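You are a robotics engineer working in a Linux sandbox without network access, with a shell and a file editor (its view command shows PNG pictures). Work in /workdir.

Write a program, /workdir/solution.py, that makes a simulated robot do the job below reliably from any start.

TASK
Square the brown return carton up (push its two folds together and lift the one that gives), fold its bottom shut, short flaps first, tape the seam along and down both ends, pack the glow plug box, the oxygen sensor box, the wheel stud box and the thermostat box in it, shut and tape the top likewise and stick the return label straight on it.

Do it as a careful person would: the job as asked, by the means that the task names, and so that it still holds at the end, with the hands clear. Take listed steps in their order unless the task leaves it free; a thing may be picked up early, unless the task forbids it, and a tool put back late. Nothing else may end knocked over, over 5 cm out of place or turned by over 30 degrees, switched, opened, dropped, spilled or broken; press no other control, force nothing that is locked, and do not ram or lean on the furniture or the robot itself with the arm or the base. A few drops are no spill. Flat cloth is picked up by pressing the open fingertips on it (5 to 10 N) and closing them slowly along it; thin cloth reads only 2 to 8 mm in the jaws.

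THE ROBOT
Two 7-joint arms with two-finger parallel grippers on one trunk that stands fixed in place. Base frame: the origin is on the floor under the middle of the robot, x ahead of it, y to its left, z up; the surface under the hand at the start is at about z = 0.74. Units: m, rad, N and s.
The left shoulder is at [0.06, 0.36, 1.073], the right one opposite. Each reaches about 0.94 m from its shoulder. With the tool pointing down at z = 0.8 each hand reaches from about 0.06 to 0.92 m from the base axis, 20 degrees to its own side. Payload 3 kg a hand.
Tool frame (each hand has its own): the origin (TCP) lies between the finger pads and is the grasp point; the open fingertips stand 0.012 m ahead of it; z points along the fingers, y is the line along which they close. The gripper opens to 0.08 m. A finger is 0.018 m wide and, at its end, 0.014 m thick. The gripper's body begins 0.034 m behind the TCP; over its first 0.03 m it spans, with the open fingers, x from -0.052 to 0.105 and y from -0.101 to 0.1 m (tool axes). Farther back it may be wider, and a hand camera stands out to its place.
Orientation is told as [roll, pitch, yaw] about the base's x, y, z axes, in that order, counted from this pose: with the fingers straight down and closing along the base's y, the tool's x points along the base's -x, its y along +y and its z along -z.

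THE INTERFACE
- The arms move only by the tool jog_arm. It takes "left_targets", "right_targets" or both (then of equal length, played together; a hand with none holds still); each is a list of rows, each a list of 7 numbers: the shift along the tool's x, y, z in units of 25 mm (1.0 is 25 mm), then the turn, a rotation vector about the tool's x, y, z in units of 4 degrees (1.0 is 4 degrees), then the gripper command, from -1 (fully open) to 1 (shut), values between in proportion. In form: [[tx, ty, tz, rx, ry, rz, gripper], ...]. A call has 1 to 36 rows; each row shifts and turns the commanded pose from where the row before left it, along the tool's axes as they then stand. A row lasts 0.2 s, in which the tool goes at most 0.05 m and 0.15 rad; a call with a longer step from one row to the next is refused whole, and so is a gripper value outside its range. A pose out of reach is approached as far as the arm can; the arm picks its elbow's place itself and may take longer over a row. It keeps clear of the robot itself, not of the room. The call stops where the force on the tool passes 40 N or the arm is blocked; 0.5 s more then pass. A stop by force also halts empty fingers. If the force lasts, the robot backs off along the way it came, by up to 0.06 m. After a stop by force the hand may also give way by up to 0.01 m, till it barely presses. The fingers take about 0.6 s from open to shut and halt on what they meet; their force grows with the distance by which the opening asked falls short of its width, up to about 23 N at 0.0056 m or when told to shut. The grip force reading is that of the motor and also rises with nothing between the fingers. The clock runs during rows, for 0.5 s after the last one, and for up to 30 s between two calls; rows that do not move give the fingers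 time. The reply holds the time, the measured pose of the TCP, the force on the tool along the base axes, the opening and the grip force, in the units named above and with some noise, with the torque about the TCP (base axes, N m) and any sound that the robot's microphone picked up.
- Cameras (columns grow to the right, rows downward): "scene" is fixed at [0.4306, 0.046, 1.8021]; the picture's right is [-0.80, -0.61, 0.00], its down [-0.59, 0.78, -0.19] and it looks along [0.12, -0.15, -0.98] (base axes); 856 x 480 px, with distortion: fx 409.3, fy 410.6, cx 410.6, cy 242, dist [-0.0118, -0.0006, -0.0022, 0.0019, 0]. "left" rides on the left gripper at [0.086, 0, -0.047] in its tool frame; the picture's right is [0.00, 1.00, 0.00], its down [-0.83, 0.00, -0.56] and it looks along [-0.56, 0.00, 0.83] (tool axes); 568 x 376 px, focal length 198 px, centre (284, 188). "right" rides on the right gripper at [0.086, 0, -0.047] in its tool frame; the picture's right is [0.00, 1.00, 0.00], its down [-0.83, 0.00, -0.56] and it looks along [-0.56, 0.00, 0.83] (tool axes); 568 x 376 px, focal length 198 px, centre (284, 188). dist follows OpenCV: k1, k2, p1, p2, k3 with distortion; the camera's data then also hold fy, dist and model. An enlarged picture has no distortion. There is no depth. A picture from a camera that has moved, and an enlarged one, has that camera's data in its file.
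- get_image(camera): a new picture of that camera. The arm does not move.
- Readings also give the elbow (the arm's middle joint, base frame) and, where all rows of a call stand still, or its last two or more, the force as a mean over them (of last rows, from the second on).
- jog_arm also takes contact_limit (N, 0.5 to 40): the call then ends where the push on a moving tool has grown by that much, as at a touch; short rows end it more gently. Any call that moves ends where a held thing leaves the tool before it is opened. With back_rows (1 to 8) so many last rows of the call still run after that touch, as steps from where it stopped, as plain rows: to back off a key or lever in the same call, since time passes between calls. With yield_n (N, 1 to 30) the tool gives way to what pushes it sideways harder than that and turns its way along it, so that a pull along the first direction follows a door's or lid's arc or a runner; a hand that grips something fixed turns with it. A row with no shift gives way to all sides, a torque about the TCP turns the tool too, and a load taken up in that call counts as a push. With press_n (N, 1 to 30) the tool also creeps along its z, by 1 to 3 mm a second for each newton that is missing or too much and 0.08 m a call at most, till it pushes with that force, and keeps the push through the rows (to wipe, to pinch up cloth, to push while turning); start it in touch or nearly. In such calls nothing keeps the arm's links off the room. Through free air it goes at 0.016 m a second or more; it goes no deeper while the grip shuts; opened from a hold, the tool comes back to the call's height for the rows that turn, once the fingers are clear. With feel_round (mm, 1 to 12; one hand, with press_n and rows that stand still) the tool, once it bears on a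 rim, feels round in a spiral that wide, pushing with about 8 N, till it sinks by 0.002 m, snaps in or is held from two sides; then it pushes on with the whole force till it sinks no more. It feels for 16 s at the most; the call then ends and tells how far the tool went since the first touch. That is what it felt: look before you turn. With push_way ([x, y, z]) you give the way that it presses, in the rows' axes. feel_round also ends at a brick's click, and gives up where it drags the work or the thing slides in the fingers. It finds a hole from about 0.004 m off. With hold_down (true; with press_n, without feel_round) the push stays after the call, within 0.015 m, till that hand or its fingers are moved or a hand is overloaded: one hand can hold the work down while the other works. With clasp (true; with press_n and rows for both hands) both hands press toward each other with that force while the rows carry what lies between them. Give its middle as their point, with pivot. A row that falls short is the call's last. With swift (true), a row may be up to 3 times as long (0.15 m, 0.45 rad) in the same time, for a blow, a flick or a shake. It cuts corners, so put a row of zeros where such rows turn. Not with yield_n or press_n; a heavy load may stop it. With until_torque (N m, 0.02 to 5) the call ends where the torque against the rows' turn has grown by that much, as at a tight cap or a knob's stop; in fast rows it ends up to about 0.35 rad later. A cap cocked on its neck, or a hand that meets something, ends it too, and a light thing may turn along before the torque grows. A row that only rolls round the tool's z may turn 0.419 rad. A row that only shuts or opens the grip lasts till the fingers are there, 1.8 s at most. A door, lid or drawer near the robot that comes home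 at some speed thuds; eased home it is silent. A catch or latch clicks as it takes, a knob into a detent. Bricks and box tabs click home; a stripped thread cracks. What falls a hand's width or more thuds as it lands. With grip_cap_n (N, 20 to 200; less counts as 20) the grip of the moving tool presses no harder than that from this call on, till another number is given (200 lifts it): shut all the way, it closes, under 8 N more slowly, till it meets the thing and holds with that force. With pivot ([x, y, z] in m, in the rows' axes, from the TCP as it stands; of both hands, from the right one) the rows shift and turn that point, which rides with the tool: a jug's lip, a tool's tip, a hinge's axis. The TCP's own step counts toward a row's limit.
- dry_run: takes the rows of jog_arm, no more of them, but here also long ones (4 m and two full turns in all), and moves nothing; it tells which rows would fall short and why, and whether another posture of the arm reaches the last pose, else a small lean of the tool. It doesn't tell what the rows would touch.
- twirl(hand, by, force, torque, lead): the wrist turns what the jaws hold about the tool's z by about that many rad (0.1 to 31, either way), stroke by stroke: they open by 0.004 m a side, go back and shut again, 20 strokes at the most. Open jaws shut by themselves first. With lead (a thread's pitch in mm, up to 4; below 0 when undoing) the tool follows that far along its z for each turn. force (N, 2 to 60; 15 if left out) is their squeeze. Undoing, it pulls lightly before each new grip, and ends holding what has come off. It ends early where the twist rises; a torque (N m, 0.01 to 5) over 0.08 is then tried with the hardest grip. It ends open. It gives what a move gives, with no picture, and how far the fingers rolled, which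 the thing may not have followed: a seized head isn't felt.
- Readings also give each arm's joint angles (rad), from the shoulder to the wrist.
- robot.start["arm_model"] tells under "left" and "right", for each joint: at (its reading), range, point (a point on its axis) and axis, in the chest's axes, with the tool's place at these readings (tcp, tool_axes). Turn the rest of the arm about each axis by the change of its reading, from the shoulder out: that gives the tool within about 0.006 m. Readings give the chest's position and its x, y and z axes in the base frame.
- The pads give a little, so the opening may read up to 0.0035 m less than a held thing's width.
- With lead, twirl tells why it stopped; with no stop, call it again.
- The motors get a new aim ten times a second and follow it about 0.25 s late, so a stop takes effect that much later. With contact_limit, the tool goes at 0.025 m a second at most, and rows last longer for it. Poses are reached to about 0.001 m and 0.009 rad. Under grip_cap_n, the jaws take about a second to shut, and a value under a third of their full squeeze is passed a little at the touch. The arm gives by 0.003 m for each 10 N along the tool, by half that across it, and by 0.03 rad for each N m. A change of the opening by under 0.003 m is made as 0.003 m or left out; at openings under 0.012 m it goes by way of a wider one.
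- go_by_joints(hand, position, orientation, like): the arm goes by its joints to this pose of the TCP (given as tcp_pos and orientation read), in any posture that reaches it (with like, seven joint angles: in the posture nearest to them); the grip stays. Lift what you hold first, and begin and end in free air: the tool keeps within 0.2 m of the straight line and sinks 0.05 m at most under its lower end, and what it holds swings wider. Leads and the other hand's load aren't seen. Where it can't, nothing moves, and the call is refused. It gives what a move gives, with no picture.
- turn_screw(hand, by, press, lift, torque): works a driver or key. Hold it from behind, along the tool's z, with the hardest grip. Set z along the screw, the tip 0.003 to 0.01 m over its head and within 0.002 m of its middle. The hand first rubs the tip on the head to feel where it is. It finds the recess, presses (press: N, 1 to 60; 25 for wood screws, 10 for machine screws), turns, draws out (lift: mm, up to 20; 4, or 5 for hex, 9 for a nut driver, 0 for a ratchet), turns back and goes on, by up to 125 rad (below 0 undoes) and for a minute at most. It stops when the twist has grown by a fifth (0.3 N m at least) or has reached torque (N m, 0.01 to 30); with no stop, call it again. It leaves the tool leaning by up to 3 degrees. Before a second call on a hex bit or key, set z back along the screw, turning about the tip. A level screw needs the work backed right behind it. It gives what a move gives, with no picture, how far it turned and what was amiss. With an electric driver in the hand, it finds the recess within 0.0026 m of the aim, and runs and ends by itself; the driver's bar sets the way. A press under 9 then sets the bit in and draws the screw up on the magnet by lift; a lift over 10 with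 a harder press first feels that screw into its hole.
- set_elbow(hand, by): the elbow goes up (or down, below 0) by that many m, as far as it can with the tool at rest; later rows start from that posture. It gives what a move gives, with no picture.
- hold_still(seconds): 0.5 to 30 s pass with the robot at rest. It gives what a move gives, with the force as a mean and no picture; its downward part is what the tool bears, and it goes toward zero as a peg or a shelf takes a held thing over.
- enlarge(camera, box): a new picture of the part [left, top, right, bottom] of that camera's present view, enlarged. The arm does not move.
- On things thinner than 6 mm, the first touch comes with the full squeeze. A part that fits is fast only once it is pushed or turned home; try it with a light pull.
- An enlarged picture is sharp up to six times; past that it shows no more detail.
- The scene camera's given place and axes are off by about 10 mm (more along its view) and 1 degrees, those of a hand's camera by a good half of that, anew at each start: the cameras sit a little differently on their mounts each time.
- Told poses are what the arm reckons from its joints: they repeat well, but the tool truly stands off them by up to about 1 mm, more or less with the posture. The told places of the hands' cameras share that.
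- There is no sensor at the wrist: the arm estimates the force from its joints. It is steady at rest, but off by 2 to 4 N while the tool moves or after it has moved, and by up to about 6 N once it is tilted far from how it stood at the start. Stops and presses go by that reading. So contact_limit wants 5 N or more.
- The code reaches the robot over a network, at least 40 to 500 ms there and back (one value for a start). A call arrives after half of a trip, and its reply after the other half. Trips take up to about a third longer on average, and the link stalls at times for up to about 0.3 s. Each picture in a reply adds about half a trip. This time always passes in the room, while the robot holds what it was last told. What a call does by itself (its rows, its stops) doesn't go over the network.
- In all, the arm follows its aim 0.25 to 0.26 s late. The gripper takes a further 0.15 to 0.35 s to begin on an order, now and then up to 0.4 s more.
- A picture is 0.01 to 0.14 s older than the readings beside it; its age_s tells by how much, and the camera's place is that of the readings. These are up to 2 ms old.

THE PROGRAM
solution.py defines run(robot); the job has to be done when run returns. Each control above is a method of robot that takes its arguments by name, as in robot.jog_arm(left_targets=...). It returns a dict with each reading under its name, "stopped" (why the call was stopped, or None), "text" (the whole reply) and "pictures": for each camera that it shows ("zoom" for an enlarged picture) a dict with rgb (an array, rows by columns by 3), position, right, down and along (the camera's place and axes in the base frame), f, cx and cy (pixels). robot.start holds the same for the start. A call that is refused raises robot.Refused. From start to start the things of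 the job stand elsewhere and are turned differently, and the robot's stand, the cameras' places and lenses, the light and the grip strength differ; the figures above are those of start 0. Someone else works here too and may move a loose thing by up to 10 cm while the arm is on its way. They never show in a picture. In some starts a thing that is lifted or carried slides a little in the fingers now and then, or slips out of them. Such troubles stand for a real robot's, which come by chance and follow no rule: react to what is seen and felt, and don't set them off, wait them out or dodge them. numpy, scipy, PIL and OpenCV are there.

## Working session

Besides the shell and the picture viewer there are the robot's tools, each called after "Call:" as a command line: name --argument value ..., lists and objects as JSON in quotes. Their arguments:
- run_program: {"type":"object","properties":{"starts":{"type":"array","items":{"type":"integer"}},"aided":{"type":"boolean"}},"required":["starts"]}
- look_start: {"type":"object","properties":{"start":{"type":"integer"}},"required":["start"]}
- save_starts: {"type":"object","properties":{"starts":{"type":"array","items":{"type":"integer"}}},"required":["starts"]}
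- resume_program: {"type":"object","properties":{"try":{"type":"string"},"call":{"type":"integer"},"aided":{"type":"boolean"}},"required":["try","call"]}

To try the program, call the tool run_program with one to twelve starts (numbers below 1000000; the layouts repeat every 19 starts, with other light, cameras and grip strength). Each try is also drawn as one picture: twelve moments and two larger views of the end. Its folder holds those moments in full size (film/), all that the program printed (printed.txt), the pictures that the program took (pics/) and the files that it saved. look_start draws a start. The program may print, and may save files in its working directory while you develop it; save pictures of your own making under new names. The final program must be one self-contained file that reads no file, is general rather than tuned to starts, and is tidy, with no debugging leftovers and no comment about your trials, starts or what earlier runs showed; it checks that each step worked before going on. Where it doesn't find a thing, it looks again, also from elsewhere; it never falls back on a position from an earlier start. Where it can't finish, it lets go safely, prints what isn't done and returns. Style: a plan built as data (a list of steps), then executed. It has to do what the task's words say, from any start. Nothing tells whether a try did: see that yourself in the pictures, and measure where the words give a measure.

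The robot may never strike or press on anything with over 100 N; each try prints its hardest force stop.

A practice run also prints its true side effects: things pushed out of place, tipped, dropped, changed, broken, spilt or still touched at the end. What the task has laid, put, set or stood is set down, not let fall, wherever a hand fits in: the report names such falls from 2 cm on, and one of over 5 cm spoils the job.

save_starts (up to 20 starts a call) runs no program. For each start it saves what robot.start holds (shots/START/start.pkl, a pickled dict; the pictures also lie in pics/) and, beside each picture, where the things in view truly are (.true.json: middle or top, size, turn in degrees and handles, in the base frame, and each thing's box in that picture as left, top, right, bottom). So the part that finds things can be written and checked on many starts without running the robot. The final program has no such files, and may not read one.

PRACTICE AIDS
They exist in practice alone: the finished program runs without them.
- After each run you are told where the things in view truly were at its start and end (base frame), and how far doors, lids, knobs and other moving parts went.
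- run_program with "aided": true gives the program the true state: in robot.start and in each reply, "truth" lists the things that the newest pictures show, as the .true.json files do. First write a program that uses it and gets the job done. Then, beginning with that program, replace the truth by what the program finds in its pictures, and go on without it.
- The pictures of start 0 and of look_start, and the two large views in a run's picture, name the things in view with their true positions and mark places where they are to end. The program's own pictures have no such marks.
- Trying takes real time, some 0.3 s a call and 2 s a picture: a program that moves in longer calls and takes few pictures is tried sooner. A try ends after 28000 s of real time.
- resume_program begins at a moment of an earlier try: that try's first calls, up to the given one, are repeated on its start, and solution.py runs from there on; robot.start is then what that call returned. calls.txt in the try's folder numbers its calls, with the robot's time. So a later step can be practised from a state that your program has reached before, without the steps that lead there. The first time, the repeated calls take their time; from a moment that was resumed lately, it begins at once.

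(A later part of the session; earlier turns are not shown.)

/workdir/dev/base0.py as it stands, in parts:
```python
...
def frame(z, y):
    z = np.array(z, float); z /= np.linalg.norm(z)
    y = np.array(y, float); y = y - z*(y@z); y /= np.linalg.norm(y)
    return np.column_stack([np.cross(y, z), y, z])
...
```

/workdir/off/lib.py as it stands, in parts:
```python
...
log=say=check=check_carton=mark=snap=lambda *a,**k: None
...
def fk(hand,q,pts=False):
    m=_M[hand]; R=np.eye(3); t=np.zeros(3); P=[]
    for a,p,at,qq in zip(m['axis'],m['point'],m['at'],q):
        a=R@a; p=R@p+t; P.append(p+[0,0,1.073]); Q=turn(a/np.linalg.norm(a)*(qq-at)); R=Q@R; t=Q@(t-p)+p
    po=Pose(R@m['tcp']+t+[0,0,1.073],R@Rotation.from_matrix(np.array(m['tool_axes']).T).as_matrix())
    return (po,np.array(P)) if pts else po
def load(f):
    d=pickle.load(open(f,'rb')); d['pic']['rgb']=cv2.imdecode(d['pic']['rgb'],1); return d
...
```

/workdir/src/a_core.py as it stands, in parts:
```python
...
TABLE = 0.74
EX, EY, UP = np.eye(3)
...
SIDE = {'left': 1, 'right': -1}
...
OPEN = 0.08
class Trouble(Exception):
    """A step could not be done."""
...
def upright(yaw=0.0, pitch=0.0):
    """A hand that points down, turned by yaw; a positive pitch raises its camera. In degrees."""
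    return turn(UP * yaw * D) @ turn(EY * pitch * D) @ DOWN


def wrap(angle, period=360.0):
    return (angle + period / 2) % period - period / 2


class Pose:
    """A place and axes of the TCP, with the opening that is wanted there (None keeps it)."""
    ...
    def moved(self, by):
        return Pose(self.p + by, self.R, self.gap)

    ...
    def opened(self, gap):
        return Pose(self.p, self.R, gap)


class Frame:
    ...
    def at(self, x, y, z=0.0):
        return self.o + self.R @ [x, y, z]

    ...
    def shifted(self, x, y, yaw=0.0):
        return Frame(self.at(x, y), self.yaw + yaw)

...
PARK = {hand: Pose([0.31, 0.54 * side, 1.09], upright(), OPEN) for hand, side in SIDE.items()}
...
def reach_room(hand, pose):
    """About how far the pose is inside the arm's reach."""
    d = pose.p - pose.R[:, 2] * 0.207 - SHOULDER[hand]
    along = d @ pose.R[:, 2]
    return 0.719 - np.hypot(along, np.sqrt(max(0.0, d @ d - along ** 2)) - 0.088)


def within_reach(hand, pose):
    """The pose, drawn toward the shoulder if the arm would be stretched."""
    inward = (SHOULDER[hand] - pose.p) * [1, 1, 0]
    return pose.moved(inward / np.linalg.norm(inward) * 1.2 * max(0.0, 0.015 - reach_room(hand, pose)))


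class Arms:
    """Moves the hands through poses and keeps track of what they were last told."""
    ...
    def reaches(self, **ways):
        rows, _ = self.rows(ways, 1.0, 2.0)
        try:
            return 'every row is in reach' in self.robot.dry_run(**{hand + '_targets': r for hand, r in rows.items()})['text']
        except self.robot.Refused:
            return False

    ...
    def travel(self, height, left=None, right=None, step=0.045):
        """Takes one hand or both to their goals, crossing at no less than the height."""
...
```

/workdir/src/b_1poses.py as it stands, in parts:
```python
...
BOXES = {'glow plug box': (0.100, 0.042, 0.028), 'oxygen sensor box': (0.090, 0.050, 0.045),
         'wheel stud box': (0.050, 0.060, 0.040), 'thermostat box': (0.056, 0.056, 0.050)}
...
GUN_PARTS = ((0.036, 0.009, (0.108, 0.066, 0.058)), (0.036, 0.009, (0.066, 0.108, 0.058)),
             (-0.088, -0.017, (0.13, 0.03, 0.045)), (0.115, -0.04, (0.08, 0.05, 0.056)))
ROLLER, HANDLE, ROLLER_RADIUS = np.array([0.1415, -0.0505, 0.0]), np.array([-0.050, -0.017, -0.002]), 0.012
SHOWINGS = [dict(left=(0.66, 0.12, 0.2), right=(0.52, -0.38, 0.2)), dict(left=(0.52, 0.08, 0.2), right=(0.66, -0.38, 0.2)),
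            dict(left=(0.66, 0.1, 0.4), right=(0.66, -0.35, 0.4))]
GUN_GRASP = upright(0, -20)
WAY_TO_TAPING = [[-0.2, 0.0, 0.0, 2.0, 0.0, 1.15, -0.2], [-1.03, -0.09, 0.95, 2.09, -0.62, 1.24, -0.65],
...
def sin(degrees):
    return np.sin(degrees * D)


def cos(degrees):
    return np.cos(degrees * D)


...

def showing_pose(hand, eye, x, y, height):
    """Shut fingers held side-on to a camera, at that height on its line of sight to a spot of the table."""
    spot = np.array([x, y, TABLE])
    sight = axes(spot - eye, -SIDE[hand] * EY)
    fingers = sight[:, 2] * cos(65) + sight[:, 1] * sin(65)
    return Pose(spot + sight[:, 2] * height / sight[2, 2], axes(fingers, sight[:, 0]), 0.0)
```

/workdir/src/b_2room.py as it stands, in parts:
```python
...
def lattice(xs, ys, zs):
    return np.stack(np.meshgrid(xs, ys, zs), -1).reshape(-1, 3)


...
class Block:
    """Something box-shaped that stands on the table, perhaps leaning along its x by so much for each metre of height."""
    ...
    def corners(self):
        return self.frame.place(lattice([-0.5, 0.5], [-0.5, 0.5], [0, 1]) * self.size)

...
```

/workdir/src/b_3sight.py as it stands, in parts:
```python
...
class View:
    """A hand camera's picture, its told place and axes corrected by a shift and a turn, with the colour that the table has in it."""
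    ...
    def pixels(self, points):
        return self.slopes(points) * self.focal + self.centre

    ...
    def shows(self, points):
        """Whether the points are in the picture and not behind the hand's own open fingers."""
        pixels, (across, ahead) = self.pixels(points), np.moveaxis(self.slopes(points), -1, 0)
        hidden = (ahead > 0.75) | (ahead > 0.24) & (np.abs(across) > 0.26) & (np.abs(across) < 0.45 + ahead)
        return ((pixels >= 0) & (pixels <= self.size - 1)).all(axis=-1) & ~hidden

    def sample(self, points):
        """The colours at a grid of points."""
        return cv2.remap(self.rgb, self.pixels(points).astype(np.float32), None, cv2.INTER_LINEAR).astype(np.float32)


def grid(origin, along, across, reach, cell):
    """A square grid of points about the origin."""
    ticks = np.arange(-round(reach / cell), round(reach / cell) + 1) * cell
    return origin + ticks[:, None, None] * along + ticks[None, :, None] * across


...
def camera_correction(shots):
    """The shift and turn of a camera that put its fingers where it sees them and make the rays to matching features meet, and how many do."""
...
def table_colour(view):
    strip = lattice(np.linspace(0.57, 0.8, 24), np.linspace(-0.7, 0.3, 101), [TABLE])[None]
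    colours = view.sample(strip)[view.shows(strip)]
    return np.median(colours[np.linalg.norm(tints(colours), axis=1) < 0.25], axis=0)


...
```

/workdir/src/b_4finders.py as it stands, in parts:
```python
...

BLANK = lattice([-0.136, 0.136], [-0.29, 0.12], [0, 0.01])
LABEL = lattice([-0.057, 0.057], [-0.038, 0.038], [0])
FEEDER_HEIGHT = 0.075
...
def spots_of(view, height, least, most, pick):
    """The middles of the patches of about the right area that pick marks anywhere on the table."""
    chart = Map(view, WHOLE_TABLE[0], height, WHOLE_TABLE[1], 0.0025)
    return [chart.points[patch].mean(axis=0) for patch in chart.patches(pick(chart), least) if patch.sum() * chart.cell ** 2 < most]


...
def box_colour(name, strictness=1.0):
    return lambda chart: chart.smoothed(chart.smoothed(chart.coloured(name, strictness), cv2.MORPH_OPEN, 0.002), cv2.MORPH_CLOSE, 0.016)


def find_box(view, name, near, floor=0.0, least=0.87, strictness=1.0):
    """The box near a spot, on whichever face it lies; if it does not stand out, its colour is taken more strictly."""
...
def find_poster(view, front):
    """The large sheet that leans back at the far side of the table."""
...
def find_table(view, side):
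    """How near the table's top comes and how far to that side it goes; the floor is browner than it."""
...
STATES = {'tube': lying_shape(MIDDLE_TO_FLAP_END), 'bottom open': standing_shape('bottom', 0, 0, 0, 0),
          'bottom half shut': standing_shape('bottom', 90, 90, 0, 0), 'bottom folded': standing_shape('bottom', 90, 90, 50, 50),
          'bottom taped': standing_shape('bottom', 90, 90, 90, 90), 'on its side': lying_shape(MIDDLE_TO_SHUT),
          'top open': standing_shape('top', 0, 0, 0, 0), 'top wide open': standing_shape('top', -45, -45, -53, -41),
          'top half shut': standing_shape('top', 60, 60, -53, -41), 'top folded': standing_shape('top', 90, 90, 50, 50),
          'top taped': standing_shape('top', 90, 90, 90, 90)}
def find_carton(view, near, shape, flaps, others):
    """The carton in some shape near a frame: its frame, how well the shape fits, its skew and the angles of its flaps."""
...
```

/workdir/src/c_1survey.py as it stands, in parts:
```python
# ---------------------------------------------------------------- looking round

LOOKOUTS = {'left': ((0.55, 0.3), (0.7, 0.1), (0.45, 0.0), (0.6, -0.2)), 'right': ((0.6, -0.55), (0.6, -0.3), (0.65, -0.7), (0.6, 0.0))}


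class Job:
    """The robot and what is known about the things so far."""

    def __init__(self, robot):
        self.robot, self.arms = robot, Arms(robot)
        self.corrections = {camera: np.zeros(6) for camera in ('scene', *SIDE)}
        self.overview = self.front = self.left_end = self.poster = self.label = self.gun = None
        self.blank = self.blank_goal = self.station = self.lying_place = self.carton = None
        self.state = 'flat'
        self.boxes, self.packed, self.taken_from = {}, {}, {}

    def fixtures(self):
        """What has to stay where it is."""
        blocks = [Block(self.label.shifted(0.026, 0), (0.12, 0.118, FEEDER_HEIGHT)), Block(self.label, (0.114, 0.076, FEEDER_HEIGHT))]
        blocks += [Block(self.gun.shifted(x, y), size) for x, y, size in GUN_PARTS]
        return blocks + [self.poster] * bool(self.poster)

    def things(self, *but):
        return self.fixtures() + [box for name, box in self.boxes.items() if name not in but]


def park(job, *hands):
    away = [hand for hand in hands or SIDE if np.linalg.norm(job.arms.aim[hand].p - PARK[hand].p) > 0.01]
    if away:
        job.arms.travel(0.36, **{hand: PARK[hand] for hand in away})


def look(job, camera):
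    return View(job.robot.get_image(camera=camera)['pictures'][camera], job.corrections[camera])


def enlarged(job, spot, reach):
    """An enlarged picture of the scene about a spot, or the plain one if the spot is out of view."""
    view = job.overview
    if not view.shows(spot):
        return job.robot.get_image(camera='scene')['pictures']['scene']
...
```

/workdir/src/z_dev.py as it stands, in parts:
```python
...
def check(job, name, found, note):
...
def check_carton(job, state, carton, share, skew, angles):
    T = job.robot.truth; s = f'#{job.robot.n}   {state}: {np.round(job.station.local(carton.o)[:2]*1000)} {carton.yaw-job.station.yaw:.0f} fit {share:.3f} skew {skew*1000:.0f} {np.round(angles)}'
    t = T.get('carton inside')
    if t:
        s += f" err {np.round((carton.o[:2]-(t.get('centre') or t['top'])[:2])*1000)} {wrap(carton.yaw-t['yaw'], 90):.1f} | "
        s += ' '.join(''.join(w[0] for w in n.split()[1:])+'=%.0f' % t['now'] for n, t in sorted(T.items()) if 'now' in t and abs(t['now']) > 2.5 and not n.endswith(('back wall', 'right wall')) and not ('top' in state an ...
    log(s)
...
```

```bash
cd /workdir && python3 - <<'E'
s=open('src/b_4finders.py').read()
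s=s.replace("BLANK = lattice([-0.136, 0.136], [-0.29, 0.12], [0, 0.01])","BLANK = np.array([(x, y, z) for x in (-0.135, 0.135) for y, z in ((-0.2865, 0.011), (0.118, 0.003))])")
open('src/b_4finders.py','w').write(s)
s=open('src/b_1poses.py').read()
a=s.index('SHOWINGS = '); b=s.index('GUN_GRASP = ')
s=s[:a]+"CAMERA, SIGHT = np.array([0.086, 0.0, -0.047]), 22\n"+s[b:]
a=s.index('def showing_pose(')
s=s[:a]+'''def lookout_pose(hand, spot, height, yaw=0, steepest=15):
    """The open hand with its camera at that height and the spot well in view, from as nearly above as the arm reaches."""
    for pitch in range(steepest, -25, -5):
        R = upright(yaw, pitch)
        sight = R @ [-sin(SIGHT), 0, cos(SIGHT)]
        pose = Pose(spot + sight * (TABLE + height - spot[2]) / sight[2] - R @ CAMERA, R, OPEN)
        if reach_room(hand, pose) > 0.04:
            break
    return within_reach(hand, pose.moved(EX * max(0.0, 0.36 - pose.p[0])))


'''
open('src/b_1poses.py','w').write(s)
open('src/c_1survey.py','w').write('''# ---------------------------------------------------------------- looking round

CALIBRATION = {'left': ((0.55, 0.25, 0.45, 40, 12), (0.45, 0.35, 0.45, -5, 0), (0.55, 0.2, 0.45, -45, 12), (0.55, 0.14, 0.35, -15, 25), (0.52, 0.2, 0.45, 0, 15)),
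               'right': ((0.55, -0.5, 0.45, -30, 12), (0.45, -0.6, 0.45, 15, 0), (0.55, -0.45, 0.45, 50, 12), (0.55, -0.36, 0.35, 20, 25), (0.52, -0.5, 0.45, 0, 15))}
SEARCH = {'left': ((0.13, 0), (0.25, -35), (-0.08, 0), (0.05, 30), (-0.25, -20)), 'right': ((-0.25, 0), (-0.55, 0), (-0.7, 25), (-0.4, -30), (0.0, 20))}


class Job:
    """The robot and what is known about the things so far."""

    def __init__(self, robot):
        self.robot, self.arms = robot, Arms(robot)
        self.cameras, self.ends = {}, {}
        self.front = self.poster = self.label = self.gun = None
        self.blank = self.blank_goal = self.station = self.lying_place = self.carton = None
        self.state = 'flat'
        self.boxes, self.packed, self.taken_from = {}, {}, {}

    def fixtures(self):
        """What has to stay where it is."""
        blocks = [Block(self.label.shifted(0.026, 0), (0.12, 0.118, FEEDER_HEIGHT)), Block(self.label, (0.114, 0.076, FEEDER_HEIGHT))]
        blocks += [Block(self.gun.shifted(x, y), size) for x, y, size in GUN_PARTS]
        return blocks + [self.poster] * bool(self.poster)

    def things(self, *but):
        return self.fixtures() + [box for name, box in self.boxes.items() if name not in but]


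def bring(job, height=0.36, **goals):
    away = {hand: goal for hand, goal in goals.items() if np.linalg.norm(job.arms.aim[hand].p - goal.p) > 0.003}
    if away:
        job.arms.travel(height, **away)


def park(job, *hands):
    bring(job, **{hand: PARK[hand] for hand in hands or SIDE})


def look(job, hand):
    return View(job.robot.get_image(camera=hand)['pictures'][hand], *job.cameras[hand])


def look_at(job, hand, *lookout):
    """A picture of a spot with one hand, the other being out of its way."""
    park(job, *(other for other in SIDE if other != hand))
    bring(job, **{hand: lookout_pose(hand, *lookout)})
    return look(job, hand)


def close_up(job, hand, view, spot, reach):
    """An enlarged picture of the part of a view that lies about a spot."""
    middle, half = view.pixels(spot), view.focal * reach / ((spot - view.eye) @ view.R[:, 2])
    box = np.clip([middle - half, middle + half], 0, view.size)
    part = View(job.robot.enlarge(camera=hand, box=[int(v) for v in box.ravel()])['pictures']['zoom'], *job.cameras[hand])
    points = grid(spot, EX, EY, reach, reach / 20)
    shared = view.shows(points) & part.shows(points)
    part.table = view.table * (part.sample(points)[shared].sum() + 1) / (view.sample(points)[shared].sum() + 1)
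    return part


def calibrate(job):
    """Takes pictures from several sides, to learn how the cameras sit on the hands and where the table's edges are."""
    arms, shots, fronts = job.arms, {hand: [] for hand in SIDE}, []
    for places in zip(*CALIBRATION.values()):
        arms.travel(0.33, **{hand: Pose([x, y, TABLE + z], upright(yaw, pitch), OPEN) for hand, (x, y, z, yaw, pitch) in zip(SIDE, places)})
        for hand in SIDE:
            shots[hand].append((job.robot.get_image(camera=hand)['pictures'][hand], arms.pose(hand).opened(OPEN)))
    for hand, side in SIDE.items():
        correction, agreeing = camera_correction(shots[hand])
        log(hand, agreeing, end=' ')
        if agreeing < 25:
            raise Trouble(f'the pictures of the {hand} camera do not fit together')
        view = View(shots[hand][-1][0], correction)
        view.table = table_colour(view)
        job.cameras[hand] = correction, view.table
        front, job.ends[hand] = find_table(view, side)
        fronts.append(front)
    job.front = float(np.mean(fronts))


def locate(job, name, hand, last, spots, find, reach):
    """Looks for a thing where it last was, and then from several places over the table."""
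    lookouts = [(np.array([job.front + 0.22, y, TABLE]), 0.52, yaw) for y, yaw in SEARCH[hand]]
    for lookout in lookouts if last is None else [(last, 0.32 + reach / 2), *lookouts]:
        view = look_at(job, hand, *lookout)
        for spot in sorted(spots(view), key=lambda spot: np.linalg.norm(spot - lookout[0])):
            found = find(close_up(job, hand, view, spot, reach), spot)
            if found:
                check(job, name, found, lookout[1:] if len(lookout) > 2 and last is not None else '')
                return found
    raise Trouble(f'the {name} is nowhere to be seen')


def locate_box(job, name):
    last = job.boxes[name].frame.o if name in job.boxes else None
    job.boxes[name] = locate(job, name, 'left', last, lambda view: spots_of(view, 0.04, 0.0007, 0.009, box_colour(name)),
                             lambda view, spot: find_box(view, name, spot), 0.1)


def locate_label(job):
    job.label = locate(job, 'return label', 'left', job.label and job.label.at(0, 0, FEEDER_HEIGHT),
                       lambda view: spots_of(view, FEEDER_HEIGHT, 0.005, 0.012, paper), find_label_on_feeder, 0.12)


def locate_gun(job):
    job.gun = locate(job, 'tape gun', 'right', job.gun and job.gun.o, hub_spots, find_gun, 0.22)


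def locate_blank(job):
    job.blank = locate(job, 'flat carton', 'right', job.blank and job.blank.at(0, -0.085),
                       lambda view: spots_of(view, 0.01, 0.05, 0.2, bare_board), find_blank, 0.26)


def survey(job):
    locate_label(job)
    for name in BOXES:
        locate_box(job, name)
    job.poster = find_poster(look_at(job, 'right', np.array([job.front + 0.35, job.ends['left'] - 0.63, TABLE]), 0.52, 0, 5), job.front)
    locate_blank(job)
    locate_gun(job)


def agree(one, other, period=360):
    return np.linalg.norm(one.o - other.o) < 0.008 and abs(wrap(one.yaw - other.yaw, period)) < 7


def see_carton(job, *states):
    """Finds the carton, in whichever of the states fits best, and looks anew for boxes that are no longer where they were."""
    for yaw, steepest in ((0, 5), (35, 0), (-35, 10)):
        watch = {'right': lookout_pose('right', job.carton.at(0, 0, 0.15), 0.56, job.carton.yaw + yaw, steepest),
                 'left': lookout_pose('left', np.array([job.front + 0.2, 0.24, TABLE]), 0.5) if job.boxes else PARK['left']}
        bring(job, **watch)
        view = look(job, 'right')
        fits = {state: find_carton(view, job.carton, *STATES[state], job.things()) for state in states}
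        state = max(fits, key=lambda state: fits[state][1])
        carton, share, skew, angles = fits[state]
        check_carton(job, state, carton, share, skew, angles, {k: round(v[1], 3) for k, v in fits.items() if k != state})
        if share > 0.9 and abs(skew) < 0.014:
            job.carton, job.state = carton, state
            return notice_changes(job)
    raise Trouble('the carton does not have the shape that it should')


def notice_changes(job):
    view = look(job, 'left') if job.boxes else None
    for name, box in list(job.boxes.items()):
        seen = find_box(view, name, box.frame.o, least=0.7)
        if view.shows(box.corners()).all() and not (seen and agree(seen.frame, box.frame, 90)):
            log('changed', name)
            locate_box(job, name)
    park(job)


''')
E
python3 - <<'E'
exec(open('/workdir/off/lib.py').read())
for r,n in (('084_start65',220),('084_start59',454)):
    d=load(f'/workdir/runs/{r}/p{n:04d}.pkl')
    for h in SIDE:
        po,P=fk(h,d[h+'_joint angles'],True); print(r[-2:],h[0],np.array(d[h+'_joint angles']),'elb',P[3],'wr',P[4],'j7',P[6],'tcp',po.p)
E
```

```text
65 l [ 0.6   0.55  0.    1.72  0.56  0.64 -1.24] elb [0.25 0.23 1.3 ] wr [0.54 0.03 1.12] j7 [ 0.63 -0.03  1.03] tcp [ 0.64 -0.07  0.94]
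65 r [-1.3   0.86  1.78  2.31 -2.29  0.85 -1.63] elb [ 0.2  -0.56  1.29] wr [ 0.47 -0.28  1.22] j7 [ 0.56 -0.19  1.17] tcp [ 0.65 -0.18  1.14]
59 l [ 0.01  1.35  1.68  1.25 -1.39  1.75 -0.18] elb [0.36 0.27 1.15] wr [ 0.55 -0.06  1.23] j7 [ 0.57 -0.15  1.13] tcp [ 0.57 -0.15  1.03]
59 r [ 0.11  0.99  1.08  1.97 -2.34  1.85 -2.12] elb [ 0.34 -0.26  1.21] wr [0.34 0.09 1.02] j7 [0.45 0.13 0.95] tcp [0.55 0.11 0.94]
```

```bash
cd /workdir && ls src && wc -l src/*.py && cat src/B
```

```text
B
R
a_core.py
b_1poses.py
b_2room.py
b_3sight.py
b_4finders.py
c_1survey.py
c_2layout.py
c_3carton.py
c_4things.py
c_9plan.py
old
t0.py
t1.py
t2.py
t3.py
tr.py
z_dev.py
  284 src/a_core.py
  164 src/b_1poses.py
   48 src/b_2room.py
  162 src/b_3sight.py
  169 src/b_4finders.py
  153 src/c_1survey.py
  164 src/c_2layout.py
  231 src/c_3carton.py
  252 src/c_4things.py
   77 src/c_9plan.py
    1 src/t0.py
    3 src/t1.py
   32 src/t2.py
   16 src/t3.py
    4 src/tr.py
   99 src/z_dev.py
 1859 total
#!/bin/bash
# build: B [dev script ...]
cd /workdir/src; cat a_core.py b_*.py c_*.py z_dev.py "$@" > ../solution.py; python3 -c "import ast;ast.parse(open('/workdir/solution.py').read())"
```

```bash
cd /workdir/src && cat a_core.py
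```

```text
from collections import namedtuple
from itertools import combinations

import cv2
import numpy as np
from scipy.optimize import least_squares, minimize
from scipy.spatial.transform import Rotation

# ---------------------------------------------------------------- geometry

D = np.pi / 180
TABLE = 0.74
EX, EY, UP = np.eye(3)
DOWN = np.diag([-1.0, 1.0, -1.0])
SIDE = {'left': 1, 'right': -1}
TIP = 0.012
OPEN = 0.08


class Trouble(Exception):
    """A step could not be done."""


def turn(vector):
    return Rotation.from_rotvec(vector).as_matrix()


def rotvec(matrix):
    return Rotation.from_matrix(matrix).as_rotvec()


def axes(z, y):
    """The tool axes with the fingers along z, closing as nearly along y as they can."""
    z = np.array(z, float) / np.linalg.norm(z)
    y = y - z * (y @ z)
    y = y / np.linalg.norm(y)
    return np.column_stack([np.cross(y, z), y, z])


def upright(yaw=0.0, pitch=0.0):
    """A hand that points down, turned by yaw; a positive pitch raises its camera. In degrees."""
    return turn(UP * yaw * D) @ turn(EY * pitch * D) @ DOWN


def wrap(angle, period=360.0):
    return (angle + period / 2) % period - period / 2


class Pose:
    """A place and axes of the TCP, with the opening that is wanted there (None keeps it)."""

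    def __init__(self, p, R, gap=None):
        self.p, self.R, self.gap = np.array(p, float), R, gap

    def moved(self, by):
        return Pose(self.p + by, self.R, self.gap)

    def raised(self, by):
        return self.moved(UP * by)

    def at_height(self, z):
        return self.raised(TABLE + z - self.p[2])

    def opened(self, gap):
        return Pose(self.p, self.R, gap)


class Frame:
    """A spot on the table with a heading in degrees; z counts from the table top."""

    def __init__(self, xy, yaw):
        self.o, self.yaw, self.R = np.array([xy[0], xy[1], TABLE]), yaw, turn(UP * yaw * D)

    def at(self, x, y, z=0.0):
        return self.o + self.R @ [x, y, z]

    def place(self, points):
        return points @ self.R.T + self.o

    def local(self, points):
        return (points - self.o) @ self.R

    def shifted(self, x, y, yaw=0.0):
        return Frame(self.at(x, y), self.yaw + yaw)

    def toward(self, other, share):
        return Frame(self.o + (other.o - self.o) * share, self.yaw + wrap(other.yaw - self.yaw) * share)

    def pose(self, p, R, gap=None):
        return Pose(self.at(*p), self.R @ R, gap)

    def tips(self, p, R, gap=None):
        """The pose that has the middle of the fingertips at p."""
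        return self.pose(np.array(p) - R[:, 2] * TIP, R, gap)


# ---------------------------------------------------------------- the arms

SHOULDER = {hand: np.array([0.06, 0.36 * side, 1.073]) for hand, side in SIDE.items()}
READY = {hand: Pose([0.54, 0.44 * side, 1.08], upright(), OPEN) for hand, side in SIDE.items()}
PARK = {hand: Pose([0.31, 0.54 * side, 1.09], upright(), OPEN) for hand, side in SIDE.items()}


def bearing(hand, p):
    """The direction of p from the shoulder, in degrees."""
    d = p - SHOULDER[hand]
    return np.arctan2(d[1], d[0]) / D


def lean_and_yaw(hand, pose):
    """A pose's lean off straight down, and its yaw within the turn that the wrist has."""
    lean = np.cross(-UP, pose.R[:, 2])
    lean *= np.arccos(np.clip(-pose.R[2, 2], -1, 1)) / (np.linalg.norm(lean) + 1e-12)
    flat = turn(-lean) @ pose.R @ DOWN
    middle = bearing(hand, pose.p) - 45 * SIDE[hand]
    return lean, middle + wrap(np.arctan2(flat[1, 0], flat[0, 0]) / D - middle)


def wrist_room(hand, pose):
    """About how many degrees the last joint is from its stops at this pose."""
    return 164 - abs(lean_and_yaw(hand, pose)[1] - bearing(hand, pose.p) + 45 * SIDE[hand])


def reach_room(hand, pose):
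    """About how far the pose is inside the arm's reach."""
    d = pose.p - pose.R[:, 2] * 0.207 - SHOULDER[hand]
    along = d @ pose.R[:, 2]
    return 0.719 - np.hypot(along, np.sqrt(max(0.0, d @ d - along ** 2)) - 0.088)


def within_reach(hand, pose):
    """The pose, drawn toward the shoulder if the arm would be stretched."""
    inward = (SHOULDER[hand] - pose.p) * [1, 1, 0]
    return pose.moved(inward / np.linalg.norm(inward) * 1.2 * max(0.0, 0.015 - reach_room(hand, pose)))


class Arms:
    """Moves the hands through poses and keeps track of what they were last told."""

    def __init__(self, robot):
        self.robot, self.model = robot, robot.start['arm_model']
        self.now = robot.hold_still(seconds=0.5)
        self.aim = {hand: self.pose(hand).opened(0.0 if self.now[hand + '_gripper_force'] > 5 else self.gap(hand)) for hand in SIDE}
        self.heard = ''

    def pose(self, hand):
        return Pose(self.now[hand + '_tcp_pos'], Rotation.from_euler('xyz', self.now[hand + '_orientation']).as_matrix() @ DOWN)

    def force(self, hand):
        return np.array(self.now[hand + '_wrist_force'])

    def gap(self, hand):
        return self.now[hand + '_finger_gap']

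    def holds(self, hand):
        return self.gap(hand) > 0.0015 and self.now[hand + '_gripper_force'] > 8

    def joints(self, hand):
        return np.array(self.now[hand + '_joint angles'])

    def wait(self, seconds):
        self.now = self.robot.hold_still(seconds=seconds)

    def resync(self, *hands):
        self.aim.update({hand: self.pose(hand).opened(self.aim[hand].gap) for hand in hands or SIDE})

    def rows(self, ways, step, swing):
        """The rows that take the hands through their ways together, and the aims at the end."""
        rows, aims = {hand: [] for hand in ways}, {hand: self.aim[hand] for hand in ways}
        for goals in zip(*ways.values()):
            legs = {hand: (goal.p - aims[hand].p, rotvec(aims[hand].R.T @ goal.R)) for hand, goal in zip(ways, goals)}
            count = max(1, *(int(np.ceil(max(np.linalg.norm(d) / step, np.linalg.norm(r) / swing))) for d, r in legs.values()))
            for hand, goal in zip(ways, goals):
                (d, r), start = legs[hand], aims[hand]
                gap = start.gap if goal.gap is None else goal.gap
                for k in range(count):
                    shift = (start.R @ turn(r * k / count)).T @ d / count
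                    rows[hand].append([*map(float, shift / 0.025), *map(float, r / count / (4 * D)), float(np.clip(1 - gap / 0.04, -1, 1))])
                aims[hand] = goal.opened(gap)
        return rows, aims

    def reaches(self, **ways):
        rows, _ = self.rows(ways, 1.0, 2.0)
        try:
            return 'every row is in reach' in self.robot.dry_run(**{hand + '_targets': r for hand, r in rows.items()})['text']
        except self.robot.Refused:
            return False

    def move(self, left=None, right=None, step=0.035, swing=0.12, must=True, **options):
        """Goes through the poses; tells whether it got there, or with must raises where it did not."""
        ways = {hand: way if isinstance(way, list) else [way] for hand, way in (('left', left), ('right', right)) if way}
        rows, aims = self.rows(ways, step, swing)
        self.heard = ''
        for first in range(0, len(next(iter(rows.values()))), 36):
            self.now = self.robot.jog_arm(**{hand + '_targets': r[first:first + 36] for hand, r in rows.items()}, **options)
            lines = self.now['text'].split('\n')
            self.heard += ' '.join(line[6:] for line in lines if line.startswith('heard:'))
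            why = self.now['stopped'] or next((line for line in lines if 'out of reach' in line), None)
            if why:
                for hand, r in rows.items():
                    self.aim[hand] = self.aim[hand].opened((1 - r[min(first + 35, len(r) - 1)][6]) * 0.04)
                self.resync()
                if must:
                    raise Trouble('a move was cut short: ' + why)
                return False
        self.aim.update(aims)
        return True

    def arc(self, hand, goal, height):
        """Poses that lead up, over at the height and down to the goal, turning the way the wrist can."""
        start = self.aim[hand]
        top = max(TABLE + height, min(start.p[2], goal.p[2]))
        ends = [within_reach(hand, pose.raised(max(0.0, top - pose.p[2]))) for pose in (start, goal)]
        (lean0, yaw0), (lean1, yaw1) = (lean_and_yaw(hand, pose) for pose in ends)
        way = [ends[0].opened(None)]
        for k in np.linspace(0, 1, 5)[1:]:
            R = turn(lean0 + (lean1 - lean0) * k) @ upright(yaw0 + (yaw1 - yaw0) * k)
            way.append(Pose(ends[0].p + (ends[1].p - ends[0].p) * k, R, goal.gap))
        return way + [goal]

    def swing_to(self, hand, goal, like=None):
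        """Goes by the joints, into the given posture or else into one with the elbow up; tells whether there was a way."""
        if like is None:
            side, heading = -SIDE[hand], bearing(hand, goal.p)
            like = [side * heading * D, 0.3, 0.0, 2.0, 0.0, 0.85, side * (heading - lean_and_yaw(hand, goal)[1]) * D]
        angles = Rotation.from_matrix(goal.R @ DOWN).as_euler('xyz')
        try:
            self.now = self.robot.go_by_joints(hand=hand, position=goal.p.tolist(), orientation=angles.tolist(), like=list(map(float, like)))
        except self.robot.Refused:
            return False
        if self.now['stopped']:
            self.resync()
            raise Trouble('a swing was cut short: ' + self.now['stopped'])
        self.aim[hand] = goal.opened(self.aim[hand].gap)
        return True

    def pose_at(self, hand, angles):
        model, R, t = self.model[hand], np.eye(3), np.zeros(3)
        for axis, point, zero, angle in zip(model['axis'], model['point'], model['at'], angles):
            axis, point = R @ axis, R @ point + t
            Q = turn(axis / np.linalg.norm(axis) * (angle - zero))
            R, t = Q @ R, Q @ (t - point) + point
        _, y, z = np.array(model['tool_axes'])
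        return Pose(R @ model['tcp'] + t + self.now['chest position'], R @ axes(z, y))

    def take_posture(self, hand, angles):
        """Goes by the joints to these joint angles, in shorter swings if a long one is refused."""
        if not self.swing_to(hand, self.pose_at(hand, angles), angles):
            if np.abs(self.joints(hand) - angles).max() < 0.3:
                raise Trouble(f'the {hand} arm finds no way into its posture')
            self.take_posture(hand, (self.joints(hand) + angles) / 2)
            self.take_posture(hand, angles)

    def travel(self, height, left=None, right=None, step=0.045):
        """Takes one hand or both to their goals, crossing at no less than the height."""
        ways = {hand: self.arc(hand, goal, height) for hand, goal in (('left', left), ('right', right)) if goal}
        if self.reaches(**ways):
            self.move(**ways, step=step, swing=0.14)
        elif left and right:
            self.travel(height, left=left, step=step)
            self.travel(height, right=right, step=step)
        else:
            (hand, way), = ways.items()
            log('   by joints', hand)
            self.move(**{hand: way[0].raised(0.05)}, step=step, must=False)
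            if not self.swing_to(hand, way[-2].raised(0.05)):
                raise Trouble(f'the {hand} hand finds no way to its goal')
            self.move(**{hand: way[-2:]}, step=step)
        astray = {hand: way[-1] for hand, way in ways.items() if np.linalg.norm(self.pose(hand).p - way[-1].p) > 0.005}
        if astray:
            log('   astray', {h: np.round((self.pose(h).p - p.p) * 1000) for h, p in astray.items()})
            self.resync(*astray)
            self.move(**astray, step=0.01)

    def raise_elbow(self, hand):
        self.now = self.robot.set_elbow(hand=hand, by=0.3)

    def straighten(self, *hands, gap=OPEN):
        """Brings the arms to where they wait, in their plain posture with the elbow up."""
        self.travel(0.33, **{hand: READY[hand].opened(gap) for hand in hands})
        for hand in hands:
            if np.abs(self.joints(hand)[[2, 4]]).max() > 0.6:
                self.raise_elbow(hand)
                self.swing_to(hand, READY[hand])
```

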